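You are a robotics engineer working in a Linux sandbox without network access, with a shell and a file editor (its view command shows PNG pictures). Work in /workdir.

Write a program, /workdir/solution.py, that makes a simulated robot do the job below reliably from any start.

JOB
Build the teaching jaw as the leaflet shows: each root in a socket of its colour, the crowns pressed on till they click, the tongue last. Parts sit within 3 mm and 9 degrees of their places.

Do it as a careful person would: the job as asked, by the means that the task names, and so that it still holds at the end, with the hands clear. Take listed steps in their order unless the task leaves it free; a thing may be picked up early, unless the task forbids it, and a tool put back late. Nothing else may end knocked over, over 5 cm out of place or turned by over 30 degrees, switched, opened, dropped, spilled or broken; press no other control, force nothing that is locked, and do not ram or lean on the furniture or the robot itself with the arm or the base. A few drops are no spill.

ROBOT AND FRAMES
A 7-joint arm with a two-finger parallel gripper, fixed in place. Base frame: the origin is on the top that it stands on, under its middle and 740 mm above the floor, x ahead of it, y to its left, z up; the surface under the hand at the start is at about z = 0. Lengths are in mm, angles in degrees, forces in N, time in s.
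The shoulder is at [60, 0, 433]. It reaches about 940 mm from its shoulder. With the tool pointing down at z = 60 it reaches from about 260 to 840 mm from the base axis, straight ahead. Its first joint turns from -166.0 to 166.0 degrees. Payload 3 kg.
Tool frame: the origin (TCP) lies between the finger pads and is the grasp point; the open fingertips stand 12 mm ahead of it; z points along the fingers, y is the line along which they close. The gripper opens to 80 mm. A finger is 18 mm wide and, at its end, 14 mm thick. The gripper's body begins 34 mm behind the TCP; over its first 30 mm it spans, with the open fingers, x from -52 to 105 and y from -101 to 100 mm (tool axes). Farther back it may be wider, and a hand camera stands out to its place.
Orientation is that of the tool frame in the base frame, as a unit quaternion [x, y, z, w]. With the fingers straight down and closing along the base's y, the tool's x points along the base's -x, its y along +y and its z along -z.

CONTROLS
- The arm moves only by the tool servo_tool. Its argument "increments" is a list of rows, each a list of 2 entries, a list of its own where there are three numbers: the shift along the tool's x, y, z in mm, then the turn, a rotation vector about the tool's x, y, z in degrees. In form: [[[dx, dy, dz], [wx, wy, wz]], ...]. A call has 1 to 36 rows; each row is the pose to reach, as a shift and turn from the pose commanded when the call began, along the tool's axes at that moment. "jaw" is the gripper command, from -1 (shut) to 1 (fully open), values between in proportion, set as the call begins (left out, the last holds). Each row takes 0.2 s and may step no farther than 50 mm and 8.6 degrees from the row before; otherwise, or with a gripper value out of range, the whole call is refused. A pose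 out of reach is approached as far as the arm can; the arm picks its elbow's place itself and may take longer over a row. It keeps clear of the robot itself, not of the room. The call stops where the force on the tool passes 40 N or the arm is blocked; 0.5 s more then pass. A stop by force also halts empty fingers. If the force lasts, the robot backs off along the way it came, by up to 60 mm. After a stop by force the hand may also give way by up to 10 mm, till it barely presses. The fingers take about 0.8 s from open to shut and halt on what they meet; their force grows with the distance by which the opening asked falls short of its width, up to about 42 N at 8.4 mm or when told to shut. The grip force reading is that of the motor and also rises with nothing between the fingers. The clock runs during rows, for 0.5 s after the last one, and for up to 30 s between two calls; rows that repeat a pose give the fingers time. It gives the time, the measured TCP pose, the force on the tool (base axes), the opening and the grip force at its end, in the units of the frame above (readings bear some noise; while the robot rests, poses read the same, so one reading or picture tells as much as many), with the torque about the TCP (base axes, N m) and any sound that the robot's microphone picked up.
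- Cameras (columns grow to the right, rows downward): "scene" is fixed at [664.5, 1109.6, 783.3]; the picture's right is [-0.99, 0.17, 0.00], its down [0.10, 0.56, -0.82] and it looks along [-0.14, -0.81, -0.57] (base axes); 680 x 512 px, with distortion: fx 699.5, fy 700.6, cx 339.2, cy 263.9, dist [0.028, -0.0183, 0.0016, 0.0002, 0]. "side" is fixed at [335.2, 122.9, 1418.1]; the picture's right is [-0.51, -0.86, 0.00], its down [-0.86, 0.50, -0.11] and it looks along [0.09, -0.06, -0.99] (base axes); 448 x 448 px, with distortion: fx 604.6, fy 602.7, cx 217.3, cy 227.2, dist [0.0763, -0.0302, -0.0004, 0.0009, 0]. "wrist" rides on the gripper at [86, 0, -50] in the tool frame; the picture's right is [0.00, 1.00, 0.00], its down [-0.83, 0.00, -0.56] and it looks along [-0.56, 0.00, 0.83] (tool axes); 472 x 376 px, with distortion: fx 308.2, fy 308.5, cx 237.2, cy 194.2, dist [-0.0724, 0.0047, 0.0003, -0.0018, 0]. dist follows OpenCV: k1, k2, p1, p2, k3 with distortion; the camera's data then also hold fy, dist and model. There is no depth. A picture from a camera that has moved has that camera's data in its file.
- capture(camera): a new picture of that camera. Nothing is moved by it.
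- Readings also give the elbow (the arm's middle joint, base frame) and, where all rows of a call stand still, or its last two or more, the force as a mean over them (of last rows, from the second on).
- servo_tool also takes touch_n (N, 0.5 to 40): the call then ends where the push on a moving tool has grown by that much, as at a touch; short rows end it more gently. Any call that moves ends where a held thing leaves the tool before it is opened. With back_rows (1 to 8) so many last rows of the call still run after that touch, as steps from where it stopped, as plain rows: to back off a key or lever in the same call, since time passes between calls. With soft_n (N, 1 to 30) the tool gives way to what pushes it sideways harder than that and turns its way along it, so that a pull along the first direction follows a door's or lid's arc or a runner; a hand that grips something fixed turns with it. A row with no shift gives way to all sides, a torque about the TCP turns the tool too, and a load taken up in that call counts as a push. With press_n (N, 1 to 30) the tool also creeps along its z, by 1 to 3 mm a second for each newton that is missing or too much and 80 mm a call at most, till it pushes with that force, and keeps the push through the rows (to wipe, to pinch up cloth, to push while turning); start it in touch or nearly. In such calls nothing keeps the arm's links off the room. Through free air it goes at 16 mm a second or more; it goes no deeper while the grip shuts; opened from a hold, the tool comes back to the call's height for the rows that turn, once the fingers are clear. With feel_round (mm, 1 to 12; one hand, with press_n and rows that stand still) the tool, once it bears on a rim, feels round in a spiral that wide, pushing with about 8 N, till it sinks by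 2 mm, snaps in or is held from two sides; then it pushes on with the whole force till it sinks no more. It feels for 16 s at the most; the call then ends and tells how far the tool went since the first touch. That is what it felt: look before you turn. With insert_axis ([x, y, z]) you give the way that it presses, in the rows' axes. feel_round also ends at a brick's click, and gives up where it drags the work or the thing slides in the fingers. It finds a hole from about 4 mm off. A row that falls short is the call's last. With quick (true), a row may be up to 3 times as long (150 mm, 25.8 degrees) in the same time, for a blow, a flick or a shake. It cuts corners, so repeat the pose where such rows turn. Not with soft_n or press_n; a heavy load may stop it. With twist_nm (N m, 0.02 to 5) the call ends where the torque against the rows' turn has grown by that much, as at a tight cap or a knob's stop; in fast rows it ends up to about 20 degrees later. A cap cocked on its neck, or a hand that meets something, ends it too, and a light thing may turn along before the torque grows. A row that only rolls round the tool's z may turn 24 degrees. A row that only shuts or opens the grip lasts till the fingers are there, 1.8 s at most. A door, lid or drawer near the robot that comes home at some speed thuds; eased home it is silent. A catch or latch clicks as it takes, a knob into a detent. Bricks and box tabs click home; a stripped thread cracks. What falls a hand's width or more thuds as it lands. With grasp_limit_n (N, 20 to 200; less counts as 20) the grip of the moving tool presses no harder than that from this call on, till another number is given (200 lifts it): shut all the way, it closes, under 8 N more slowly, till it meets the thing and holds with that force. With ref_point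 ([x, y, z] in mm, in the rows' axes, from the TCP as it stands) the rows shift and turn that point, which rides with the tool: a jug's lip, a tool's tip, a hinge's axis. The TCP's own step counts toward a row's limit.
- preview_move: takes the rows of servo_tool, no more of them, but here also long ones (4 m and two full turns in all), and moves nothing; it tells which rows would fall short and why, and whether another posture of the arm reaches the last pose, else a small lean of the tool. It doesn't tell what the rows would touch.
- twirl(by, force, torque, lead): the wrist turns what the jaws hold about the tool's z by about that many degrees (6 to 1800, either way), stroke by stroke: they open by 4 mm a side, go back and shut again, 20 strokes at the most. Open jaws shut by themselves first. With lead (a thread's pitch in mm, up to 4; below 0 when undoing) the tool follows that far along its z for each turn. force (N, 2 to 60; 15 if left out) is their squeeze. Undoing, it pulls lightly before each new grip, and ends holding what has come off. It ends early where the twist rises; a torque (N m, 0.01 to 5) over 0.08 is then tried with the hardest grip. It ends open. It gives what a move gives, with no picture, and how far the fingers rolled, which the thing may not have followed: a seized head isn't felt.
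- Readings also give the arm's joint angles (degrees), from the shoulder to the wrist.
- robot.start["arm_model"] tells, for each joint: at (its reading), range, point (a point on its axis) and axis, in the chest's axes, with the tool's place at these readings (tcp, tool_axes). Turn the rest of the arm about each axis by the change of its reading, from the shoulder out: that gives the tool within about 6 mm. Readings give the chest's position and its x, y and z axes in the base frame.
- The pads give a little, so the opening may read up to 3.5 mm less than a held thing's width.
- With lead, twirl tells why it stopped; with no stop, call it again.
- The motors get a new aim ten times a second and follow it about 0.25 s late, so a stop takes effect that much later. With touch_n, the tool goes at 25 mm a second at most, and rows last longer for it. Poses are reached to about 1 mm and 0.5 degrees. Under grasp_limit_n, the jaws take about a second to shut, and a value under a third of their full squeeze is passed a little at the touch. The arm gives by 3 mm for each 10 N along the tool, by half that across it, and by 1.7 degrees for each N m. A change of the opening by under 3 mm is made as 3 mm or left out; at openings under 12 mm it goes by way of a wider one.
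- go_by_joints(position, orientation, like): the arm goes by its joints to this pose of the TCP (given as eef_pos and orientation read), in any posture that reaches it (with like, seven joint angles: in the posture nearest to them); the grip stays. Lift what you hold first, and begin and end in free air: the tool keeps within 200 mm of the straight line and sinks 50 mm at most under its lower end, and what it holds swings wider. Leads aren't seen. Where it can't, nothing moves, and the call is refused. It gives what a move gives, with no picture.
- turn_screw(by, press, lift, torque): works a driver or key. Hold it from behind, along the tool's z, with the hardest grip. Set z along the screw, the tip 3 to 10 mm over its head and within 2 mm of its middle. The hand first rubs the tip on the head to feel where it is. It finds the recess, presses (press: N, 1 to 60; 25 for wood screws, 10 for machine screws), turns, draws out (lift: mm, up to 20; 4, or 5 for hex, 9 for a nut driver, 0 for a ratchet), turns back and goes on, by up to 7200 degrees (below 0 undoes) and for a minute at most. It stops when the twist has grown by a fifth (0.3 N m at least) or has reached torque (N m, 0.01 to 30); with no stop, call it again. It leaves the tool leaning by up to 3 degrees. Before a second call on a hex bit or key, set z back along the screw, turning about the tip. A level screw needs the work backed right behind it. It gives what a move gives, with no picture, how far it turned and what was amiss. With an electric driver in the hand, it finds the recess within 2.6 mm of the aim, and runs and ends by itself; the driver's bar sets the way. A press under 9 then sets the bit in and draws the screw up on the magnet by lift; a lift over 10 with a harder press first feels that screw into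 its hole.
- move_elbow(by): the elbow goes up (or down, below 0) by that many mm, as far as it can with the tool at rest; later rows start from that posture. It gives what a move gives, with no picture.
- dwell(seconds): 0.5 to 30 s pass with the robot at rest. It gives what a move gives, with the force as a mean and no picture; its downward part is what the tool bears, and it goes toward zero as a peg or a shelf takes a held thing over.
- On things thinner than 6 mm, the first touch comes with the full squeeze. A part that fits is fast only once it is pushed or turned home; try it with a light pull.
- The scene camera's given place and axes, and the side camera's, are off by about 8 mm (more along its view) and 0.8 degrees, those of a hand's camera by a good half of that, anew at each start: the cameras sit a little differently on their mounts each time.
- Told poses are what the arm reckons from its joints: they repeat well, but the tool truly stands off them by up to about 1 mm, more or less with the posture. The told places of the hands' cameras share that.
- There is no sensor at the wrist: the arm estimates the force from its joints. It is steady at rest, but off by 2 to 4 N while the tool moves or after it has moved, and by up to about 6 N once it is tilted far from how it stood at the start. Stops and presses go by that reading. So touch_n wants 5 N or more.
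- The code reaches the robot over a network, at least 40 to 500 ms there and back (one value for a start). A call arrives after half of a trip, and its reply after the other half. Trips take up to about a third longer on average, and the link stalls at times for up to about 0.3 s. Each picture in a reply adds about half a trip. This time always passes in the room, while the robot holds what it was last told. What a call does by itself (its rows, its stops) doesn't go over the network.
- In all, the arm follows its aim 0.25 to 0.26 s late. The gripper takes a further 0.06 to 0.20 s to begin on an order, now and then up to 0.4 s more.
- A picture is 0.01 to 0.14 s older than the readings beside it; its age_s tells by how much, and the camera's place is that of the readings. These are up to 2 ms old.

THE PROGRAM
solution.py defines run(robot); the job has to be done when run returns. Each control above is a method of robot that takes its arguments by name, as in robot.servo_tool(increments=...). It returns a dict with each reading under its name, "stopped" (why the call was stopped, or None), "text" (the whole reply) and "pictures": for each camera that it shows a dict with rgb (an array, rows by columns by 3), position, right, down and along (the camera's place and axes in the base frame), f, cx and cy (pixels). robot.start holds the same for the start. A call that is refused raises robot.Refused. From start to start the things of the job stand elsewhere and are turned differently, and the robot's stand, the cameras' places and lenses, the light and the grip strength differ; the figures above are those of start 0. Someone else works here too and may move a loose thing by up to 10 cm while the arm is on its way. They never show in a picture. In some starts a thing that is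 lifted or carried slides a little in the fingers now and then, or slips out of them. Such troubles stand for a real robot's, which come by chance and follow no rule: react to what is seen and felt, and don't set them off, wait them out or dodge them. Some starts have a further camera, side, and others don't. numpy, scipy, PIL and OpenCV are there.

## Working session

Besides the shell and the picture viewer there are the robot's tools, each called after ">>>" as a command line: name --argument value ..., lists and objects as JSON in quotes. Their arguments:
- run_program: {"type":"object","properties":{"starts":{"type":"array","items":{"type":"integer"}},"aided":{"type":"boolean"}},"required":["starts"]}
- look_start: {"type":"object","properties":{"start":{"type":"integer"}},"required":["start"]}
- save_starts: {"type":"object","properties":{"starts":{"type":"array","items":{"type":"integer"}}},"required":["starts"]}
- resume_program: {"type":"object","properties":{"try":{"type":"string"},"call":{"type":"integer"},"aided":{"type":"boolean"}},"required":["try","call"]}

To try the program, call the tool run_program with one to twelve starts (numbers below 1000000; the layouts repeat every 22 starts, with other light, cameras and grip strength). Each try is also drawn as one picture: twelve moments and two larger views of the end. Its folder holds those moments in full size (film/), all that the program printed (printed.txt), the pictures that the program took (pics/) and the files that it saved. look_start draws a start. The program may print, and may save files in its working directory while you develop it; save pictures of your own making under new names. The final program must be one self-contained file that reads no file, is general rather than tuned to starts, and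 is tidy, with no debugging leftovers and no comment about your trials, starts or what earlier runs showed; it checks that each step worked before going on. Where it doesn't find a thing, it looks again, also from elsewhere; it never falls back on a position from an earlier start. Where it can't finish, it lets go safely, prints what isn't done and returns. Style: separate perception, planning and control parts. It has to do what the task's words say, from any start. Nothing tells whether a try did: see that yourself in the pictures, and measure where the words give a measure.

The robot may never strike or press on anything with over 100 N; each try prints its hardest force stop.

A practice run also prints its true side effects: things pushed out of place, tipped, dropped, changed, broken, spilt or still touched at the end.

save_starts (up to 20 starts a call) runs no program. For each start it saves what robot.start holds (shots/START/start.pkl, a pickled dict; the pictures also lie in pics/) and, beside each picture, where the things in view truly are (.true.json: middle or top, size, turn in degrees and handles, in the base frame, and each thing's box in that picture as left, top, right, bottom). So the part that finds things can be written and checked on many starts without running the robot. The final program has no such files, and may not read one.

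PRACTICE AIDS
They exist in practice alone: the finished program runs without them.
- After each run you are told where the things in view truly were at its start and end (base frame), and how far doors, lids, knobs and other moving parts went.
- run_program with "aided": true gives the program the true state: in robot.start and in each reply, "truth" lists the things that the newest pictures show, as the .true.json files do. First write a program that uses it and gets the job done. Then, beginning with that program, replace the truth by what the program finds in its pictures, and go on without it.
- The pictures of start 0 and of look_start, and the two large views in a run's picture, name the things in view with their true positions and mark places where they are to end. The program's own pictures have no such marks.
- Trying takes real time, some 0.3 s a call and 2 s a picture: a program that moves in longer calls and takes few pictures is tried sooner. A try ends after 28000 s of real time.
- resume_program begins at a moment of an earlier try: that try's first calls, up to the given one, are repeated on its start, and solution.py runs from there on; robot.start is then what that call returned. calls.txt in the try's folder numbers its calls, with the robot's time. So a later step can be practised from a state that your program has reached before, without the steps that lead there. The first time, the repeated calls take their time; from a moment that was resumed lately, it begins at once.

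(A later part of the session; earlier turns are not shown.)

>>> run_program --starts '[0,5,9,12,19,20]' --aided true

```text
start 0: the program ran to its end; ended at 7435 s after 3572 calls; force stops 0; side effects: none; picture: runs/014_start0/film.png
truly, at the start (base frame, mm): teaching jaw middle [424.0, 60.0, 22.0], turned -134.0 degrees; model incisor middle [314.0, -40.0, 25.0], turned 94.0 degrees; model incisor middle [360.0, -338.0, 25.0], turned 36.0 degrees; model canine middle [476.0, 341.0, 27.0], turned -19.0 degrees; model premolar middle [663.0, 98.0, 25.0], turned -106.0 degrees; model premolar middle [279.0, 224.0, 25.0], turned 128.0 degrees; model molar stump middle [555.0, 426.0, 20.0], turned 6.0 degrees; model molar middle [398.0, -149.0, 24.0], turned 131.0 degrees; model wisdom tooth middle [308.0, 270.0, 23.0], turned -69.0 degrees; model incisor middle [249.0, -204.0, 25.0], turned -38.0 degrees; model incisor middle [257.0, -112.0, 29.0], turned 135.0 degrees; model canine middle [332.0, -110.0, 31.0], turned -135.0 degrees; model premolar middle [770.0, 141.0, 25.0], turned -143.0 degrees; model premolar stump middle [234.0, 135.0, 20.0], turned -180.0 degrees; model molar middle [588.0, 139.0, 28.0], turned 43.0 degrees; model implant middle [590.0, 306.0, 20.0], turned 26.0 degrees
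truly, at the end (base frame, mm): teaching jaw middle [424.0, 60.0, 22.0], turned -134.0 degrees; model incisor middle [383.0, 139.0, 43.0], turned -156.0 degrees; model incisor middle [344.0, 99.0, 43.0], turned -111.0 degrees; model canine middle [340.0, 79.0, 45.0], turned -91.0 degrees; model premolar middle [448.0, 133.0, 43.0], turned -21.0 degrees; model premolar middle [426.0, 140.0, 43.0], turned 166.0 degrees; model molar stump middle [474.0, 121.0, 38.0], turned -28.0 degrees; model molar middle [503.0, 104.0, 42.0], turned 148.0 degrees; model wisdom tooth middle [530.0, 86.0, 41.0], turned -35.0 degrees; model incisor middle [353.0, 115.0, 43.0], turned -130.0 degrees; model incisor middle [367.0, 129.0, 43.0], turned -140.0 degrees; model canine middle [403.0, 143.0, 45.0], turned -176.0 degrees; model premolar middle [343.0, 56.0, 43.0], turned -75.0 degrees; model premolar stump middle [351.0, 30.0, 69.0], turned -66.0 degrees; model molar middle [364.0, 9.0, 42.0], turned -61.0 degrees; model implant middle [381.0, -21.0, 38.0], turned -57.0 degrees
cpu 1685 filled 15 [('SETBACK', 4), ('JAM', 0), ('NOT HOME', 1)]

start 5: the program ran to its end; ended at 1574 s after 815 calls; force stops 2, the hardest at 40 N; side effects: none; picture: runs/014_start5/film.png
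truly, at the start (base frame, mm): teaching jaw middle [483.0, 66.0, 22.0], turned -136.0 degrees; model incisor middle [329.0, 228.0, 25.0], turned -114.0 degrees; model incisor middle [445.0, -84.0, 16.0], turned 111.0 degrees; model canine middle [579.0, 375.0, 27.0], turned 102.0 degrees; model premolar middle [461.0, 428.0, 25.0], turned 166.0 degrees; model premolar middle [307.0, 169.0, 25.0], turned -164.0 degrees; model molar stump middle [811.0, 389.0, 20.0], turned -153.0 degrees; model molar middle [283.0, -180.0, 24.0], turned -150.0 degrees; model wisdom tooth middle [621.0, 445.0, 23.0], turned 170.0 degrees; model incisor middle [322.0, -245.0, 25.0], turned -95.0 degrees; model incisor middle [273.0, 146.0, 25.0], turned -39.0 degrees; model canine middle [439.0, 259.0, 27.0], turned -111.0 degrees; model premolar middle [400.0, 295.0, 25.0], turned 158.0 degrees; model premolar stump middle [414.0, -196.0, 20.0], turned 98.0 degrees; model molar middle [731.0, 324.0, 24.0], turned -5.0 degrees; model implant middle [849.0, 164.0, 20.0], turned -10.0 degrees
truly, at the end (base frame, mm): teaching jaw middle [482.0, 66.0, 22.0], turned -136.0 degrees; model incisor middle [444.0, 146.0, 43.0], turned -159.0 degrees; model incisor middle [403.0, 108.0, 43.0], turned -111.0 degrees; model canine middle [464.0, 150.0, 45.0], turned -179.0 degrees; model premolar middle [402.0, 64.0, 43.0], turned 103.0 degrees; model premolar middle [486.0, 147.0, 43.0], turned 165.0 degrees; model molar stump middle [534.0, 127.0, 38.0], turned -28.0 degrees; model molar middle [421.0, 17.0, 42.0], turned -61.0 degrees; model wisdom tooth middle [456.0, -39.0, 41.0], turned 124.0 degrees; model incisor middle [413.0, 124.0, 43.0], turned -129.0 degrees; model incisor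 middle [427.0, 137.0, 43.0], turned -145.0 degrees; model canine middle [399.0, 87.0, 45.0], turned -92.0 degrees; model premolar middle [508.0, 140.0, 43.0], turned -24.0 degrees; model premolar stump middle [409.0, 43.0, 38.0], turned 112.0 degrees; model molar middle [562.0, 108.0, 42.0], turned -34.0 degrees; model implant middle [438.0, -13.0, 38.0], turned -58.0 degrees
cpu 462 filled 20 [('SETBACK', 3), ('JAM', 0), ('NOT HOME', 1)]

start 9: the program ran to its end; ended at 2088 s after 1003 calls; force stops 0; side effects: none; picture: runs/014_start9/film.png
truly, at the start (base frame, mm): teaching jaw middle [480.0, 72.0, 22.0], turned -135.0 degrees; model incisor middle [255.0, -38.0, 29.0], turned -135.0 degrees; model incisor middle [411.0, -68.0, 25.0], turned -111.0 degrees; model canine middle [298.0, 112.0, 27.0], turned -160.0 degrees; model premolar middle [868.0, 47.0, 25.0], turned 38.0 degrees; model premolar middle [293.0, 0.0, 29.0], turned 135.0 degrees; model molar stump middle [789.0, 367.0, 20.0], turned 169.0 degrees; model molar middle [449.0, -136.0, 24.0], turned 55.0 degrees; model wisdom tooth middle [604.0, 437.0, 23.0], turned 92.0 degrees; model incisor middle [411.0, -165.0, 25.0], turned -20.0 degrees; model incisor middle [191.0, -234.0, 25.0], turned -10.0 degrees; model canine middle [378.0, -243.0, 27.0], turned 10.0 degrees; model premolar middle [374.0, 176.0, 25.0], turned 37.0 degrees; model premolar stump middle [282.0, 200.0, 20.0], turned -130.0 degrees; model molar middle [786.0, 173.0, 24.0], turned 152.0 degrees; model implant middle [718.0, 360.0, 20.0], turned 7.0 degrees
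truly, at the end (base frame, mm): teaching jaw middle [493.0, 44.0, 22.0], turned -134.0 degrees; model incisor middle [413.0, 83.0, 43.0], turned -110.0 degrees; model incisor middle [436.0, 113.0, 43.0], turned -141.0 degrees; model canine middle [472.0, 128.0, 45.0], turned -179.0 degrees; model premolar middle [412.0, 40.0, 43.0], turned 105.0 degrees; model premolar middle [495.0, 125.0, 43.0], turned 167.0 degrees; model molar stump middle [543.0, 106.0, 38.0], turned 152.0 degrees; model molar middle [433.0, -7.0, 42.0], turned 119.0 degrees; model wisdom tooth middle [600.0, 71.0, 41.0], turned 146.0 degrees; model incisor middle [422.0, 100.0, 43.0], turned -128.0 degrees; model incisor middle [452.0, 123.0, 43.0], turned -159.0 degrees; model canine middle [409.0, 62.0, 45.0], turned -91.0 degrees; model premolar middle [517.0, 118.0, 43.0], turned -21.0 degrees; model premolar stump middle [421.0, 18.0, 38.0], turned -66.0 degrees; model molar middle [573.0, 89.0, 42.0], turned 149.0 degrees; model implant middle [451.0, -36.0, 38.0], turned -56.0 degrees
cpu 750 filled 20 [('SETBACK', 1), ('JAM', 1), ('NOT HOME', 1)]

start 12: the program ran to its end; ended at 3385 s after 1513 calls; force stops 1, the hardest at 40 N; side effects: none; picture: runs/014_start12/film.png
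truly, at the start (base frame, mm): teaching jaw middle [485.0, 60.0, 22.0], turned -135.0 degrees; model incisor middle [325.0, 233.0, 25.0], turned -13.0 degrees; model incisor middle [276.0, 19.0, 27.0], turned 146.0 degrees; model canine middle [821.0, 208.0, 27.0], turned 96.0 degrees; model premolar middle [784.0, 170.0, 25.0], turned 167.0 degrees; model premolar middle [451.0, -265.0, 25.0], turned -52.0 degrees; model molar stump middle [686.0, 449.0, 20.0], turned 39.0 degrees; model molar middle [349.0, -120.0, 28.0], turned -43.0 degrees; model wisdom tooth middle [530.0, 437.0, 23.0], turned -17.0 degrees; model incisor middle [381.0, -178.0, 25.0], turned 169.0 degrees; model incisor middle [282.0, -106.0, 25.0], turned -36.0 degrees; model canine middle [238.0, -209.0, 27.0], turned 170.0 degrees; model premolar middle [396.0, 278.0, 25.0], turned 51.0 degrees; model premolar stump middle [348.0, -45.0, 24.0], turned -133.0 degrees; model molar middle [678.0, 107.0, 24.0], turned -66.0 degrees; model implant middle [719.0, 252.0, 20.0], turned 134.0 degrees
truly, at the end (base frame, mm): teaching jaw middle [485.0, 60.0, 22.0], turned -135.0 degrees; model incisor middle [405.0, 100.0, 43.0], turned -110.0 degrees; model incisor middle [445.0, 140.0, 43.0], turned -160.0 degrees; model canine middle [401.0, 79.0, 45.0], turned -92.0 degrees; model premolar middle [510.0, 133.0, 43.0], turned 157.0 degrees; model premolar middle [404.0, 57.0, 43.0], turned -76.0 degrees; model molar stump middle [535.0, 121.0, 38.0], turned -29.0 degrees; model molar middle [424.0, 9.0, 42.0], turned -63.0 degrees; model wisdom tooth middle [460.0, -47.0, 41.0], turned -55.0 degrees; model incisor middle [415.0, 117.0, 43.0], turned -128.0 degrees; model incisor middle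 [428.0, 130.0, 43.0], turned -144.0 degrees; model canine middle [465.0, 144.0, 45.0], turned -179.0 degrees; model premolar middle [488.0, 141.0, 43.0], turned -14.0 degrees; model premolar stump middle [411.0, 35.0, 38.0], turned 112.0 degrees; model molar middle [565.0, 103.0, 42.0], turned -33.0 degrees; model implant middle [442.0, -20.0, 38.0], turned 123.0 degrees
cpu 778 filled 20 [('SETBACK', 7), ('JAM', 2), ('NOT HOME', 2)]

start 19: the program ran to its end; ended at 1677 s after 861 calls; force stops 2, the hardest at 40 N; side effects: none; picture: runs/014_start19/film.png
truly, at the start (base frame, mm): teaching jaw middle [474.0, 122.0, 22.0], turned -135.0 degrees; model incisor middle [341.0, -216.0, 25.0], turned -51.0 degrees; model incisor middle [371.0, 276.0, 25.0], turned -42.0 degrees; model canine middle [526.0, 419.0, 27.0], turned -139.0 degrees; model premolar middle [740.0, 232.0, 25.0], turned -20.0 degrees; model premolar middle [235.0, 212.0, 25.0], turned -64.0 degrees; model molar stump middle [810.0, 262.0, 20.0], turned -179.0 degrees; model molar middle [365.0, -78.0, 28.0], turned -45.0 degrees; model wisdom tooth middle [411.0, 390.0, 23.0], turned 133.0 degrees; model incisor middle [308.0, -106.0, 25.0], turned -32.0 degrees; model incisor middle [315.0, 233.0, 25.0], turned -35.0 degrees; model canine middle [419.0, -168.0, 27.0], turned 20.0 degrees; model premolar middle [666.0, 402.0, 25.0], turned -125.0 degrees; model premolar stump middle [186.0, -146.0, 20.0], turned -145.0 degrees; model molar middle [861.0, 140.0, 24.0], turned 32.0 degrees; model implant middle [425.0, 314.0, 20.0], turned 58.0 degrees
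truly, at the end (base frame, mm): teaching jaw middle [474.0, 122.0, 22.0], turned -135.0 degrees; model incisor middle [404.0, 178.0, 43.0], turned -130.0 degrees; model incisor middle [434.0, 202.0, 43.0], turned -159.0 degrees; model canine middle [454.0, 206.0, 45.0], turned -178.0 degrees; model premolar middle [477.0, 203.0, 43.0], turned -14.0 degrees; model premolar middle [499.0, 195.0, 43.0], turned 160.0 degrees; model molar stump middle [524.0, 183.0, 38.0], turned -28.0 degrees; model molar middle [554.0, 165.0, 42.0], turned -32.0 degrees; model wisdom tooth middle [581.0, 147.0, 41.0], turned 145.0 degrees; model incisor middle [417.0, 192.0, 43.0], turned -143.0 degrees; model incisor middle [394.0, 162.0, 43.0], turned -110.0 degrees; model canine middle [390.0, 141.0, 45.0], turned -92.0 degrees; model premolar middle [394.0, 119.0, 43.0], turned -76.0 degrees; model premolar stump middle [401.0, 97.0, 38.0], turned 113.0 degrees; model molar middle [414.0, 71.0, 42.0], turned -62.0 degrees; model implant middle [431.0, 42.0, 38.0], turned -57.0 degrees
cpu 435 filled 20 [('SETBACK', 3), ('JAM', 0), ('NOT HOME', 1)]

start 20: the program ran to its end; ended at 1754 s after 784 calls; force stops 2, the hardest at 41 N; side effects: none; picture: runs/014_start20/film.png
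truly, at the start (base frame, mm): teaching jaw middle [418.0, 153.0, 22.0], turned -133.0 degrees; model incisor middle [345.0, -160.0, 25.0], turned 143.0 degrees; model incisor middle [223.0, 199.0, 25.0], turned -65.0 degrees; model canine middle [518.0, 293.0, 32.0], turned -117.0 degrees; model premolar middle [671.0, 325.0, 25.0], turned -152.0 degrees; model premolar middle [172.0, 206.0, 25.0], turned 140.0 degrees; model molar stump middle [362.0, 358.0, 20.0], turned -104.0 degrees; model molar middle [294.0, -78.0, 28.0], turned -45.0 degrees; model wisdom tooth middle [804.0, 386.0, 23.0], turned 38.0 degrees; model incisor middle [269.0, 90.0, 25.0], turned -141.0 degrees; model incisor middle [392.0, -31.0, 25.0], turned 139.0 degrees; model canine middle [321.0, 45.0, 8.0], turned -41.0 degrees; model premolar middle [634.0, 377.0, 25.0], turned 7.0 degrees; model premolar stump middle [291.0, 308.0, 20.0], turned -151.0 degrees; model molar middle [744.0, 230.0, 24.0], turned 148.0 degrees; model implant middle [410.0, 391.0, 20.0], turned -107.0 degrees
truly, at the end (base frame, mm): teaching jaw middle [418.0, 153.0, 22.0], turned -133.0 degrees; model incisor middle [375.0, 231.0, 43.0], turned -158.0 degrees; model incisor middle [337.0, 189.0, 43.0], turned -110.0 degrees; model canine middle [395.0, 236.0, 45.0], turned -176.0 degrees; model premolar middle [418.0, 234.0, 43.0], turned 168.0 degrees; model premolar middle [337.0, 147.0, 43.0], turned 107.0 degrees; model molar stump middle [466.0, 216.0, 38.0], turned 154.0 degrees; model molar middle [496.0, 200.0, 42.0], turned -31.0 degrees; model wisdom tooth middle [524.0, 182.0, 41.0], turned 147.0 degrees; model incisor middle [359.0, 221.0, 43.0], turned -142.0 degrees; model incisor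 middle [346.0, 206.0, 43.0], turned -126.0 degrees; model canine middle [334.0, 170.0, 45.0], turned -89.0 degrees; model premolar middle [440.0, 227.0, 43.0], turned -20.0 degrees; model premolar stump middle [346.0, 126.0, 38.0], turned 114.0 degrees; model molar middle [359.0, 100.0, 42.0], turned 120.0 degrees; model implant middle [378.0, 72.0, 38.0], turned 125.0 degrees
cpu 679 filled 20 [('SETBACK', 3), ('JAM', 0), ('NOT HOME', 1)]
```

```bash
cd /workdir && for s in 0 5 9 12 19 20; do echo "== $s"; grep -E "SETBACK|JAM|NOT HOME|STOPPED|NO ROUTE|Traceback|Not done|survey|replanned" runs/014_start$s/out.txt | cut -c1-190; done
```

```text
== 0
[54 p27 t87] survey [('incisor', 1)] ['leaflet', 'tray', 'tray', 'glove box', 'jar'] 0.45
[115 p57 t220] survey [] ['leaflet', 'tray', 'tray', 'glove box', 'jar'] 0.42
[254 p91 t529] SETBACK the canine slipped out of the fingers
[476 p148 t979]    replanned lean23 askew1 roll1 w14.2 tcp[ 5.  1. 48.] tools 23->23 cost3.6 seat0 z24
[479 p149 t984]    replanned lean38 askew1 roll-0 w14.2 tcp[ 1.  0. 47.] tools 38->38 cost1.7 seat0 z18
[481 p150 t986]    replanned lean17 askew2 roll-0 w14.2 tcp[10.  0. 50.] tools 17->17 cost3.7 seat0 z24
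[484 p151 t990]    replanned lean5 askew4 roll5 w14.2 tcp[16.  4. 59.] tools 5->5 cost1.6 seat0 z18
[487 p152 t996]    replanned lean23 askew4 roll-1 w14.2 tcp[22. -2. 68.] tools 23->23 cost2.0 seat0 z18
[508 p160 t1032] NOT HOME premolar stump 0
[600 p206 t1208] survey [('premolar stump', 1)] ['leaflet', 'tray', 'tray', 'glove box', 'jar'] 0.44
[714 p254 t1456]    NO ROUTE [ -49.4   15.4    0.3  152.    -0.7   12.5 -168.5] [ -54.   56.   30.   89.   -2.   55. -121.]
[721 p257 t1469]    NO ROUTE [ -12.4   63.     0.    55.    -3.6   77.4 -191.3] [  59.   45.   -0.   97.   -0.   65. -181.]
[721 p257 t1469]    NO ROUTE [ -12.4   63.     0.    55.    -3.6   77.4 -191.3] [  39.   30.    2.  129.   42.   39. -147.]
[721 p257 t1469]    NO ROUTE [ -12.4   63.     0.    55.    -3.6   77.4 -191.3] [ 54.  21.   3. 162.   0. -18.  -4.]
[721 p257 t1469]    NO ROUTE [ -12.4   63.     0.    55.    -3.6   77.4 -191.3] [105.  28. -32. 139.  -1.  20. 107.]
[833 p301 t1693]    NO ROUTE [-155.2    7.8  -16.3  167.7   35.3   20.8 -176. ] [  2.  75.  -0.  39.  -0.  67. -58.]
[998 p368 t2009] survey [('premolar stump', 1)] ['leaflet', 'tray', 'tray', 'glove box', 'jar'] 0.45
[1036 p387 t2118] SETBACK the premolar stump isn't where it was
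[1129 p433 t2293] survey [('premolar stump', 1)] ['leaflet', 'tray', 'tray', 'glove box', 'jar'] 0.44
[1244 p481 t2554]    NO ROUTE [-42.1  13.1  -0.3 156.6   1.6  10.3 105.8] [ -54.   56.   30.   89.   -2.   55. -121.]
[1318 p512 t2700]    NO ROUTE [ -37.8   49.2    2.1   90.   -19.6   65.3 -204.2] [  15.   60.    0.   67.    0.   53. -195.]
[1487 p587 t3021] survey [('premolar stump', 1)] ['leaflet', 'tray', 'tray', 'glove box', 'jar'] 0.44
[1572 p629 t3206] survey [('premolar stump', 1)] ['leaflet', 'tray', 'tray', 'glove box', 'jar'] 0.44
[1578 p632 t3245] SETBACK the premolar stump isn't where it was
[1663 p674 t3403] survey [('premolar stump', 1)] ['leaflet', 'tray', 'tray', 'glove box', 'jar'] 0.45
[1669 p677 t3444] SETBACK the premolar stump isn't where it was
[1754 p719 t3598] survey [('premolar stump', 1)] ['leaflet', 'tray', 'tray', 'glove box', 'jar'] 0.44
[1880 p771 t3880]    NO ROUTE [-41.8  13.   -0.6 156.5   1.6  10.5 106.2] [ -54.   56.   30.   89.   -2.   55. -121.]
[1926 p791 t3967]    NO ROUTE [ 33.   62.2 -32.   80.4   1.6  49.3 103.7] [ -28.   62.   15.   70.   15.   59. -118.]
[2001 p821 t4117]    NO ROUTE [-155.4    7.8  -16.1  167.7   36.4   20.8 -177.3] [  2.  75.  -0.  39.  -0.  67. -58.]
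[2119 p876 t4344] survey [('premolar stump', 1)] ['leaflet', 'tray', 'tray', 'glove box', 'jar'] 0.44
[2179 p906 t4472] survey [('premolar stump', 1)] ['leaflet', 'tray', 'tray', 'glove box', 'jar'] 0.44
[2299 p958 t4745]    NO ROUTE [ -73.6   11.4   -5.8  167.9   69.9   29.2 -178.9] [ -54.   56.   30.   89.   -2.   55. -121.]
[2306 p961 t4759]    NO ROUTE [ -12.6   62.9    0.3   55.2   -3.8   77.4 -191.3] [  59.   45.   -0.   97.   -0.   65. -181.]
[2306 p961 t4759]    NO ROUTE [ -12.6   62.9    0.3   55.2   -3.8   77.4 -191.3] [  39.   30.    2.  129.   42.   39. -147.]
[2306 p961 t4759]    NO ROUTE [ -12.6   62.9    0.3   55.2   -3.8   77.4 -191.3] [ 54.  21.   3. 162.   0. -18.  -4.]
[2306 p961 t4759]    NO ROUTE [ -12.6   62.9    0.3   55.2   -3.8   77.4 -191.3] [105.  28. -32. 139.  -1.  20. 107.]
[2306 p961 t4759]    NO ROUTE [ -12.6   62.9    0.3   55.2   -3.8   77.4 -191.3] [  88.   15.   -2.  159.   -3.   34. -182.]
[2306 p961 t4759]    NO ROUTE [ -12.6   62.9    0.3   55.2   -3.8   77.4 -191.3] [  58.   13.    2.  164.   27.   30. -176.]
[2306 p961 t4759]    NO ROUTE [ -12.6   62.9    0.3   55.2   -3.8   77.4 -191.3] [  59.   11.   -8.  169.   54.   29. -182.]
[2306 p961 t4759]    NO ROUTE [ -12.6   62.9    0.3   55.2   -3.8   77.4 -191.3] [ 107.   12.   -4.  155.  -11.   40. -187.]
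[2306 p961 t4759]    NO ROUTE [ -12.6   62.9    0.3   55.2   -3.8   77.4 -191.3] [  29.   70.    3.   51.   11.   83. -153.]
[2306 p961 t4759]    NO ROUTE [ -12.6   62.9    0.3   55.2   -3.8   77.4 -191.3] [  7.  39.  24. 140.  -4. -19. -33.]
[2306 p961 t4759]    NO ROUTE [ -12.6   62.9    0.3   55.2   -3.8   77.4 -191.3] [ 91.  48. -37. 117.  -3.  24.  96.]
[2306 p961 t4759]    NO ROUTE [ -12.6   62.9    0.3   55.2   -3.8   77.4 -191.3] [ 43.  38.   0. 109.   0.  34. 103.]
[2335 p973 t4819]    NO ROUTE [  13.1   59.6    0.1   66.9   -0.1   53.3 -166.9] [ -26.   57.    4.   75.  -14.   75. -196.]
[2450 p1020 t5051]    NO ROUTE [ 68.7  54.8 -12.1  83.   -6.8  35.4  67.5] [-156.   17.   -1.  145.   -4.   45. -183.]
[2450 p1020 t5051]    NO ROUTE [ 68.7  54.8 -12.1  83.   -6.8  35.4  67.5] [-151.   19.  -16.  153.   18.   38. -185.]
[2539 p1062 t5227] survey [('premolar stump', 1)] ['leaflet', 'tray', 'tray', 'glove box', 'jar'] 0.44
[2666 p1118 t5519]    NO ROUTE [ -75.7   11.4   -3.6  168.    70.1   28.6 -179.2] [ -54.   56.   30.   89.   -2.   55. -121.]
[2673 p1121 t5533]    NO ROUTE [ -12.8   63.     0.7   55.2   -4.2   77.3 -190.9] [  59.   45.   -0.   97.   -0.   65. -181.]
[2673 p1121 t5533]    NO ROUTE [ -12.8   63.     0.7   55.2   -4.2   77.3 -190.9] [  39.   30.    2.  129.   42.   39. -147.]
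[2673 p1121 t5533]    NO ROUTE [ -12.8   63.     0.7   55.2   -4.2   77.3 -190.9] [ 54.  21.   3. 162.   0. -18.  -4.]
[2673 p1121 t5533]    NO ROUTE [ -12.8   63.     0.7   55.2   -4.2   77.3 -190.9] [105.  28. -32. 139.  -1.  20. 107.]
[2673 p1121 t5533]    NO ROUTE [ -12.8   63.     0.7   55.2   -4.2   77.3 -190.9] [  88.   15.   -2.  159.   -3.   34. -182.]
[2673 p1121 t5533]    NO ROUTE [ -12.8   63.     0.7   55.2   -4.2   77.3 -190.9] [  58.   13.    2.  164.   27.   30. -176.]
[2673 p1121 t5533]    NO ROUTE [ -12.8   63.     0.7   55.2   -4.2   77.3 -190.9] [  59.   11.   -8.  170.   54.   29. -182.]
[2673 p1121 t5533]    NO ROUTE [ -12.8   63.     0.7   55.2   -4.2   77.3 -190.9] [ 107.   12.   -4.  155.  -11.   40. -187.]
[2673 p1121 t5533]    NO ROUTE [ -12.8   63.     0.7   55.2   -4.2   77.3 -190.9] [  29.   70.    3.   52.   11.   83. -153.]
[2673 p1121 t5533]    NO ROUTE [ -12.8   63.     0.7   55.2   -4.2   77.3 -190.9] [  7.  39.  24. 140.  -4. -19. -33.]
[2673 p1121 t5533]    NO ROUTE [ -12.8   63.     0.7   55.2   -4.2   77.3 -190.9] [ 91.  48. -37. 117.  -3.  24.  97.]
[2673 p1121 t5533]    NO ROUTE [ -12.8   63.     0.7   55.2   -4.2   77.3 -190.9] [ 43.  38.   0. 109.   0.  34. 103.]
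[2702 p1133 t5591]    NO ROUTE [  13.3   59.5    0.    67.3   -0.2   53.  -166.7] [ -26.   57.    4.   75.  -14.   75. -196.]
[2902 p1220 t5987] survey [('premolar stump', 1)] ['leaflet', 'tray', 'tray', 'glove box', 'jar'] 0.44
[3029 p1276 t6284]    NO ROUTE [ -74.4   11.4   -4.9  168.    70.7   28.9 -179.6] [ -54.   56.   30.   89.   -2.   55. -121.]
[3036 p1279 t6300]    NO ROUTE [ -12.3   63.3   -0.3   54.6   -3.    77.8 -191.6] [  88.   15.   -2.  159.   -3.   34. -182.]
[3036 p1279 t6300]    NO ROUTE [ -12.3   63.3   -0.3   54.6   -3.    77.8 -191.6] [  58.   13.    2.  164.   27.   30. -176.]
[3036 p1279 t6300]    NO ROUTE [ -12.3   63.3   -0.3   54.6   -3.    77.8 -191.6] [  59.   11.   -8.  170.   54.   29. -182.]
[3036 p1279 t6300]    NO ROUTE [ -12.3   63.3   -0.3   54.6   -3.    77.8 -191.6] [ 107.   12.   -4.  155.  -11.   40. -187.]
[3036 p1279 t6300]    NO ROUTE [ -12.3   63.3   -0.3   54.6   -3.    77.8 -191.6] [  59.   45.   -0.   97.   -0.   65. -181.]
[3036 p1279 t6300]    NO ROUTE [ -12.3   63.3   -0.3   54.6   -3.    77.8 -191.6] [  39.   30.    2.  129.   42.   39. -147.]
[3036 p1279 t6300]    NO ROUTE [ -12.3   63.3   -0.3   54.6   -3.    77.8 -191.6] [ 54.  21.   3. 162.   0. -18.  -4.]
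[3036 p1279 t6300]    NO ROUTE [ -12.3   63.3   -0.3   54.6   -3.    77.8 -191.6] [105.  28. -32. 139.  -1.  20. 107.]
[3080 p1296 t6394]    NO ROUTE [ 32.5  62.1 -31.4  80.1   0.5  49.5 104.4] [ -28.   63.   15.   70.   15.   59. -118.]
[3119 p1312 t6470]    NO ROUTE [ -37.8   49.2    2.1   89.9  -19.4   65.6 -204.3] [-110.   41.   44.  145.    3.   -4.  -78.]
[3185 p1341 t6607]    NO ROUTE [-149.4   19.1  -17.7  152.2   18.7   38.8 -184.9] [ 22.  65.  28.  75.   4.  41. -89.]
[3185 p1341 t6607]    NO ROUTE [-149.4   19.1  -17.7  152.2   18.7   38.8 -184.9] [ 45.  48.   8. 109.   3.  -4. -14.]
[3185 p1341 t6607]    NO ROUTE [-149.4   19.1  -17.7  152.2   18.7   38.8 -184.9] [  50.   69.   -0.   50.   -0.   61. -100.]
[3185 p1341 t6607]    NO ROUTE [-149.4   19.1  -17.7  152.2   18.7   38.8 -184.9] [ 73.  74. -16.  48. -14.  63. 105.]
[3270 p1381 t6777] survey [('premolar stump', 1)] ['leaflet', 'tray', 'tray', 'glove box', 'jar'] 0.45
[3394 p1437 t7064]    NO ROUTE [ -74.9   11.3   -4.2  168.1   70.4   28.6 -179.3] [ -54.   56.   30.   89.   -2.   55. -121.]
[3401 p1440 t7081]    NO ROUTE [ -12.4   63.1    0.    54.8   -3.4   77.6 -191.3] [  88.   15.   -2.  159.   -3.   34. -182.]
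[3401 p1440 t7081]    NO ROUTE [ -12.4   63.1    0.    54.8   -3.4   77.6 -191.3] [  58.   13.    2.  164.   27.   30. -176.]
[3401 p1440 t7081]    NO ROUTE [ -12.4   63.1    0.    54.8   -3.4   77.6 -191.3] [  59.   11.   -8.  169.   54.   29. -182.]
[3401 p1440 t7081]    NO ROUTE [ -12.4   63.1    0.    54.8   -3.4   77.6 -191.3] [ 107.   12.   -4.  155.  -11.   40. -187.]
[3401 p1440 t7081]    NO ROUTE [ -12.4   63.1    0.    54.8   -3.4   77.6 -191.3] [  59.   45.   -0.   97.   -0.   65. -181.]
[3401 p1440 t7081]    NO ROUTE [ -12.4   63.1    0.    54.8   -3.4   77.6 -191.3] [  39.   30.    2.  129.   42.   39. -147.]
[3401 p1440 t7081]    NO ROUTE [ -12.4   63.1    0.    54.8   -3.4   77.6 -191.3] [ 54.  21.   3. 162.   0. -18.  -4.]
[3401 p1440 t7081]    NO ROUTE [ -12.4   63.1    0.    54.8   -3.4   77.6 -191.3] [105.  28. -32. 139.  -1.  20. 107.]
[3445 p1457 t7176]    NO ROUTE [ 32.6  61.9 -31.3  80.4   0.4  49.2 104.4] [ -28.   63.   15.   70.   15.   59. -118.]
[3486 p1474 t7252]    NO ROUTE [ -38.7   49.2    3.1   90.   -20.3   65.5 -203.8] [-67.  25.  14. 149.  -4.  -8. -21.]
[3486 p1474 t7252]    NO ROUTE [ -38.7   49.2    3.1   90.   -20.3   65.5 -203.8] [  30.   59.    0.   75.    0.   27. -180.]
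[3572 p1511 t7434] Not done: 1 x premolar stump not fitted.
[3572 p1511 t7434] Not done: 1 x white crown not fitted.
[3572 p1511 t7434] Not done: 1 x steel crown not fitted.
[3572 p1511 t7434] Not done: 1 x gold crown not fitted.
[3572 p1511 t7434] Not done: 1 x tongue not fitted.
== 5
[54 p27 t90] survey [] ['leaflet', 'tray', 'tray', 'glove box', 'jar'] 0.39
[116 p42 t241] SETBACK the arm finds no way to the incisor
[197 p77 t388] survey [] ['leaflet', 'tray', 'tray', 'glove box', 'jar'] 0.40
[205 p77 t424] SETBACK the arm finds no way to the incisor
[264 p106 t524] survey [] ['leaflet', 'tray', 'tray', 'glove box', 'jar'] 0.40
[342 p125 t703] SETBACK the premolar slipped out of the fingers
[795 p241 t1537] NOT HOME tongue 0
== 9
[56 p27 t86] survey [('incisor', 1)] ['leaflet', 'tray', 'tray', 'glove box', 'jar'] 0.40
[151 p73 t303] survey [('incisor', 1)] ['leaflet', 'tray', 'tray', 'glove box', 'jar'] 0.40
[240 p115 t504] survey [('incisor', 1)] ['leaflet', 'tray', 'tray', 'glove box', 'jar'] 0.40
[303 p145 t640] survey [('incisor', 1)] ['leaflet', 'tray', 'tray', 'glove box', 'jar'] 0.38
[549 p228 t1185] survey [] ['leaflet', 'tray', 'tray', 'glove box', 'jar'] 0.41
[575 p234 t1258]    NO ROUTE [ 22.7  69.6 -18.8  63.4 -14.1  42.2  87. ] [  7.  69.   1.  56. -28.  49. -71.]
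[575 p234 t1258] SETBACK the arm finds no way to the premolar
[596 p239 t1345]    replanned lean12 askew6 roll2 w24.1 tcp[-4.  1. 41.] tools 12->12 cost0.5 TABLE [350. 300.] tilt0
[833 p299 t1773] JAM steel crown
[835 p299 t1775]    replanned lean0 askew0 roll-0 w23.8 tcp[ 0. -0. 11.] tools 0->0 cost1.2 seat0 z45
[983 p336 t2049] NOT HOME tongue 0
== 12
[54 p27 t105] survey [('canine', 1), ('premolar stump', 1)] ['leaflet', 'tray', 'tray', 'glove box', 'jar'] 0.35
[224 p89 t505] survey [('premolar stump', 1)] ['leaflet', 'tray', 'tray', 'glove box', 'jar'] 0.40
[240 p93 t573] SETBACK the canine slipped out of the fingers
[373 p126 t886]    NO ROUTE [  17.8   24.7   -1.   141.5    0.3   13.1 -141.6] [ -39.   41.   -0.  108.   11.   57. -168.]
[612 p207 t1402] survey [('premolar stump', 1)] ['leaflet', 'tray', 'tray', 'glove box', 'jar'] 0.41
[612 p207 t1402] SETBACK the premolar stump isn't where it was
[830 p296 t1895]    NO ROUTE [  -1.1   48.3    1.5   67.9   -1.5   63.9 -149.7] [ -30.   53.    9.   83.    9.   52. -120.]
[869 p312 t1981]    NO ROUTE [ 26.6  75.1 -30.4  47.3   2.9  68.3 104.5] [ -19.   72.    8.   42.    8.   71. -109.]
[1060 p394 t2391] survey [('premolar stump', 1)] ['leaflet', 'tray', 'tray', 'glove box', 'jar'] 0.42
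[1252 p457 t2829] SETBACK the gold crown slipped out of the fingers
[1315 p476 t2959] SETBACK the arm finds no way to the tongue
[1330 p480 t2992] SETBACK the hand met something on its way down to the tongue
[1348 p483 t3024] SETBACK the arm finds no way to the tongue
[1411 p500 t3154] NOT HOME tongue 0
[1419 p501 t3172] SETBACK the tongue slipped out of the fingers
[1453 p510 t3257] JAM tongue
[1455 p510 t3261]    replanned lean9 askew3 roll0 w48.7 tcp[ 1.  4. 19.] tools 9->9 cost4.5 seat0 z27
[1463 p511 t3284] JAM tongue
[1465 p511 t3288]    replanned lean5 askew6 roll1 w48.7 tcp[-1. -4. 18.] tools 5->5 cost1.2 seat0 z27
[1468 p512 t3294]    replanned lean3 askew2 roll-3 w48.7 tcp[-1. -3. 23.] tools 3->3 cost0.3 seat0 z27
[1492 p520 t3339] NOT HOME tongue 0
== 19
[54 p27 t88] survey [('molar', 1)] ['leaflet', 'tray', 'tray', 'jar'] 0.40
[101 p39 t201]    NO ROUTE [  25.8   17.5    0.   158.1   -0.3    4.9 -132.6] [ -24.   23.   -1.  148.    5.   37. -179.]
[397 p137 t742] survey [] ['leaflet', 'tray', 'tray', 'glove box', 'jar'] 0.41
[596 p187 t1169] SETBACK the fingers didn't close on the molar stump
[613 p191 t1202] SETBACK the fingers didn't close on the molar stump
[622 p194 t1217] SETBACK the molar stump isn't where it was
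[841 p252 t1639] NOT HOME tongue 0
== 20
[55 p27 t96] survey [] ['leaflet', 'tray', 'tray', 'glove box', 'jar'] 0.40
[164 p55 t385] SETBACK the hand met something on its way down to the canine
[204 p65 t497] SETBACK the hand met something on its way down to the canine
[248 p74 t630]    NO ROUTE [-43.4  29.4   6.9 134.3 -15.5  55.4  -5.9] [-61.  53.  42. 170. -32. -18. -82.]
[248 p74 t630]    replanned lean45 askew7 roll0 w20.2 tcp[ 9. -1. 41.] tools 45->45 cost5.6 seat1 z30
[248 p74 t630]    NO ROUTE [-43.4  29.4   6.9 134.3 -15.5  55.4  -5.9] [-61.  53.  42. 170. -31. -18. -83.]
[248 p74 t630]    replanned lean45 askew7 roll0 w20.2 tcp[ 9. -1. 41.] tools 45->45 cost6.8 seat1 z18
[248 p74 t630]    NO ROUTE [-43.4  29.4   6.9 134.3 -15.5  55.4  -5.9] [-61.  53.  42. 170. -32. -18. -82.]
[248 p74 t630]    replanned lean45 askew7 roll0 w20.2 tcp[ 9. -1. 41.] tools 45->45 cost9.6 seat1 z30
[248 p74 t630]    NO ROUTE [-43.4  29.4   6.9 134.3 -15.5  55.4  -5.9] [-61.  53.  42. 170. -31. -18. -83.]
[248 p74 t630]    replanned lean45 askew7 roll0 w20.2 tcp[ 9. -1. 41.] tools 45->45 cost10.8 seat1 z18
[248 p74 t630]    NO ROUTE [-43.4  29.4   6.9 134.3 -15.5  55.4  -5.9] [-61.  53.  42. 170. -32. -18. -82.]
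[248 p74 t630]    replanned lean45 askew7 roll0 w20.2 tcp[ 9. -1. 41.] tools 45->45 cost13.6 seat1 z30
[248 p74 t630]    NO ROUTE [-43.4  29.4   6.9 134.3 -15.5  55.4  -5.9] [-61.  53.  42. 170. -31. -18. -83.]
[248 p74 t630]    replanned lean45 askew7 roll0 w20.2 tcp[ 9. -1. 41.] tools 45->45 cost14.8 seat1 z18
[248 p74 t630]    NO ROUTE [-43.4  29.4   6.9 134.3 -15.5  55.4  -5.9] [-61.  53.  42. 170. -32. -18. -82.]
[248 p74 t630]    replanned lean45 askew7 roll0 w20.2 tcp[ 9. -1. 41.] tools 45->45 cost17.6 seat1 z30
[248 p74 t630]    NO ROUTE [-43.4  29.4   6.9 134.3 -15.5  55.4  -5.9] [-61.  53.  42. 170. -31. -18. -83.]
[248 p74 t630]    replanned lean45 askew7 roll0 w20.2 tcp[ 9. -1. 41.] tools 45->45 cost18.8 seat1 z18
[248 p74 t630]    NO ROUTE [-43.4  29.4   6.9 134.3 -15.5  55.4  -5.9] [-61.  53.  42. 170. -32. -18. -82.]
[248 p74 t630]    replanned lean45 askew7 roll0 w20.2 tcp[ 9. -1. 41.] tools 45->45 cost0.6 TABLE [ 315. -201.] tilt90
[250 p75 t640]    replanned lean38 askew6 roll-1 w20.2 tcp[ 2. -0. 41.] tools 38->38 cost1.3 TABLE [ 325. -225.] tilt0
[295 p86 t740] SETBACK the hand met something on its way down to the premolar
[764 p203 t1711] NOT HOME tongue 0
```

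```bash
cd /workdir; awk -F'[][ ]' '$2>=455 && $2<=530' runs/014_start0/out.txt | grep -v "seating\|unmoved" | cut -c1-200; grep -E "^(46[0-9]|47[0-9]|48[0-9]|49[0-5]) " runs/014_start0/calls2.txt | sed 's/ q\[.*//' | grep -v capture | cut -c1-210
```

```text
[455 p142 t939]    short -0.8 [0.6 0.4] [0.5, -1.8, -2.1] False 
[455 p142 t939]    short -0.8 [0.6 0.4] [0.5, -1.8, -2.1] False 
[455 p142 t939]    short -0.8 [0.6 0.4] [0.5, -1.8, -2.1] False 
[465 p146 t955] premolar stump [234.2 134.2  19.3] yaw 179 tilt 0 lean40 askew0 roll0 w13.8 tcp[ 0.  0. 44.] tools 40->40 cost5.2 seat0 z18
[467 p147 t964]    hover 0.74 0.54 56 [0.5 0.2] [0.2 0.3] 0.67 0.73
[471 p147 t973]    grip 13.2 13.8
[476 p148 t979]    hold 0.12 [-0.7  0.1  0.5] [-0.1  0.3  0.7] | 0.24 [-8.5  0.2 -4. ] [-0.5 16.7  1.1] flip 0.00
[476 p148 t979]    jaw 0.53/0.42 n221 shift 0.7
[476 p148 t979]    replanned lean23 askew1 roll1 w14.2 tcp[ 5.  1. 48.] tools 23->23 cost3.6 seat0 z24
[479 p149 t984]    hold 0.13 [0.  0.3 0. ] [0.3 0.4 0.2] | 0.19 [7.6 0.3 3. ] [  0.8 -14.5  -0.4] flip 0.00
[479 p149 t984]    jaw 0.52/0.42 n298 shift 0.4
[479 p149 t984]    replanned lean38 askew1 roll-0 w14.2 tcp[ 1.  0. 47.] tools 38->38 cost1.7 seat0 z18
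[481 p150 t986]    hold 0.13 [-0.4  0.  -1.1] [-0.2  0.3  1. ] | 0.21 [-9.8  0.1 -3.3] [ 0.4 20.4  1. ] flip 0.00
[481 p150 t986]    jaw 0.53/0.42 n243 shift 0.7
[481 p150 t986]    replanned lean17 askew2 roll-0 w14.2 tcp[10.  0. 50.] tools 17->17 cost3.7 seat0 z24
[484 p151 t990]    hold 0.09 [ 0.1  0.4 -0.2] [ 0.1  0.1 -0.3] | 0.18 [-14.9  -0.3 -11.4] [-4.7 19.9  3.4] flip 0.00
[484 p151 t990]    jaw 0.51/0.42 n289 shift 0.3
[484 p151 t990]    replanned lean5 askew4 roll5 w14.2 tcp[16.  4. 59.] tools 5->5 cost1.6 seat0 z18
[487 p152 t996]    hold 0.05 [-0.2 -0.4 -2.3] [ 0.1 -0.   0.1] | 0.10 [-19.5   0.5 -11.5] [ 6.3 20.9 -1.5] flip 0.00
[487 p152 t996]    jaw 0.47/0.42 n232 shift 1.1
[487 p152 t996]    replanned lean23 askew4 roll-1 w14.2 tcp[22. -2. 68.] tools 23->23 cost2.0 seat0 z18
[490 p153 t1002]    hold 0.00 [ 0.  -3.1 -1.2] [-1.4 -0.2 -3.9] | 0.07 [-21.6  -3.4 -15. ] [-3.5 24.1 -2.7] flip 0.00
[490 p153 t1002]    jaw 0.43/0.42 n208 shift 1.3
[492 p153 t1008]    short -0.4 [ 0.3 -1.3] [0.0, -4.1, 5.2] False 
[492 p153 t1008]    short -0.4 [ 0.3 -1.3] [0.0, -4.1, 5.2] False 
[492 p153 t1008]    short -0.4 [ 0.3 -1.3] [0.0, -4.1, 5.2] False 
[508 p160 t1032]    find jaw True [0.  0.1] 0.43
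[508 p160 t1032] NOT HOME premolar stump 0
[516 p164 t1050]    search premolar stump [351.  34.  18.] 4 0
[524 p168 t1064]    search premolar stump [425.  58.  20.] 4 0
460 go_by_joints [252.1 143.9 113.6] {} -> t946.8 [252.2, 144.0, 113.4] F[0.5, -1.6, -2.9] gap35.6 gf0.2 None None
462 go_by_joints [283.  161.7  98.1] {} -> t952.5 [282.4, 162.0, 97.6] F[1.2, 0.3, -0.4] gap35.6 gf0.0 None None
464 go_by_joints [235.2 189.3  98.1] {} -> t954.8 [235.6, 189.8, 98.5] F[1.0, -0.4, -1.1] gap35.6 gf0.2 None None
466 go_by_joints [234.2 134.2 131.5] {} -> t963.6 [234.2, 133.9, 131.3] F[-0.4, 0.3, -3.3] gap35.6 gf0.0 None None
468 servo_tool [[0, 0, 0], [0, 0, 0]] {'jaw': -0.4309549037577811} -> t965.5 [234.2, 134.0, 131.3] F[-0.4, 0.3, -3.2] gap22.4 gf0.1 None None
469 servo_tool [[0.2, 0.2, 0.0], [-0.1, 0.0, 0.1]] {} -> t966.5 [234.3, 134.7, 131.5] F[-0.5, 0.1, -3.6] gap22.4 gf0.0 None None
470 servo_tool [[-56.5, -0.2, 67.5], [-0.0, 0.0, 0.0]] {'touch_n': 12} -> t971.1 [234.2, 133.8, 43.3] F[1.8, -1.7, -2.5] gap22.4 gf0.1 None None
471 servo_tool [[0, 0, 0], [0, 0, 0]] {'jaw': -1, 'grasp_limit_n': 36} -> t972.7 [234.2, 133.8, 43.4] F[1.8, -1.5, -2.4] gap13.2 gf34.2 None None
472 servo_tool [[19.3, -0.0, -23.1], [0.0, 0.0, 0.0]] {} -> t974.2 [233.8, 133.8, 73.4] F[1.8, -1.3, -1.5] gap13.2 gf34.1 None None
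473 servo_tool [[37.3, 0.3, -44.5], [-0.0, 0.0, 0.1]] {} -> t976.0 [234.1, 134.5, 131.5] F[0.9, -0.3, -2.9] gap13.2 gf33.9 None None
474 go_by_joints [318.2 109.2 179.9] {} -> t977.7 [318.9, 108.6, 179.8] F[0.5, 1.9, -2.1] gap13.2 gf34.1 None None
475 go_by_joints [350.7  34.4 131.5] {} -> t979.4 [351.0, 34.3, 131.5] F[0.9, 1.3, -2.6] gap13.2 gf33.7 None None
477 go_by_joints [349.6  25.7 165.7] {} -> t981.8 [349.6, 26.0, 165.7] F[0.0, 1.8, -1.0] gap13.2 gf34.3 None None
478 go_by_joints [348.   39.2 135.9] {} -> t983.6 [348.4, 39.3, 135.7] F[-0.7, -1.3, -2.2] gap13.2 gf33.9 None None
480 go_by_joints [349.7  35.6 134.8] {} -> t985.7 [350.1, 35.7, 134.5] F[0.7, 0.1, -0.1] gap13.2 gf34.0 None None
482 go_by_joints [371.8  40.9 182.4] {} -> t988.1 [371.9, 40.8, 181.9] F[0.2, 0.2, -2.0] gap13.2 gf33.6 None None
483 go_by_joints [347.   43.3 137.8] {} -> t989.8 [346.4, 43.4, 137.8] F[0.5, 0.1, -1.4] gap13.2 gf34.3 None None
485 go_by_joints [364.7  27.2 177.9] {} -> t993.9 [364.5, 27.5, 178.0] F[0.3, -0.5, -2.1] gap13.2 gf33.9 None None
486 go_by_joints [360.7  21.1 147.1] {} -> t996.5 [360.5, 21.0, 146.9] F[0.9, 0.1, -2.4] gap13.2 gf34.6 None None
488 go_by_joints [364.7  13.2 181.9] {} -> t999.6 [364.5, 13.2, 182.1] F[1.0, -1.8, -2.7] gap13.2 gf34.4 None None
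489 go_by_joints [356.7  13.3 155.6] {} -> t1001.9 [356.9, 13.4, 155.4] F[-0.8, -0.5, -3.7] gap13.2 gf33.8 None None
491 servo_tool [[-0.5, 0.8, 1.7], [-0.0, 0.0, -0.0]] {} -> t1003.6 [355.5, 13.7, 154.3] F[-1.0, 0.3, -3.5] gap13.2 gf34.0 None None
492 servo_tool [[27.7, 1.6, 64.4], [-0.1, 0.0, -0.1]] {'touch_n': 12} -> t1007.6 [356.0, 12.9, 85.2] F[0.0, -4.1, 5.2] gap13.2 gf34.0 None None
493 servo_tool [[0, 0, 0], [0, 0, 0]] {'jaw': -0.44500000000000006} -> t1009.7 [356.0, 12.8, 85.3] F[0.0, -3.0, -0.7] gap22.1 gf0.0 None None
494 servo_tool [[-11.4, -0.7, -26.4], [0.0, 0.0, 0.0]] {} -> t1011.1 [355.2, 14.5, 112.6] F[0.7, -1.3, -2.4] gap22.1 gf0.0 None None
495 servo_tool [[-16.5, -1.3, -37.4], [-0.0, -0.0, 0.1]] {} -> t1012.8 [355.7, 14.5, 153.8] F[0.8, -0.2, -3.8] gap22.1 gf0.1 None None
```

```bash
cd /workdir && cat t_show.py; grep -h -o "stopped in row [0-9]*: [^;]*\|stopped[^;]*" runs/014_*/calls2.txt | sed 's/ q\[.*//; s/row [0-9]*//' | cut -c1-150 | sort | uniq -c | sort -rn | head -20; grep -h REFUSED runs/014_*/calls2.txt | cut -d' ' -f2- | cut -c1-200 | sort | uniq -c | sort -rn | head
```

```text
from sv import *
R=Run(sys.argv[1]); ims=[]; ov=len(sys.argv)>3
for i in eval(f'list({sys.argv[2]})'):
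    v=R.view(i); S=R.scene(i); th=[t for t in S.things if t.shape is not STAND]+list(filter(None,[R.held(i)]))
    im=overlay(v,th if ov else [],1,others=[],step=4); cv2.putText(im,str(i),(5,20),0,.7,(255,255,0),2); ims.append(im)
save('a',mosaic(ims,3))
     61 stopped in : the force on the tool changed by as much as was asked
      6 stopped in : the force on the tool passed its limit at 40 N (the readings are from after the stop)
      4 stopped in : the held thing left the tool
      1 stopped in : the force on the tool passed its limit at 41 N (the readings are from after the stop)
     45 go_by_joints REFUSED it found no way there; nothing moved
```

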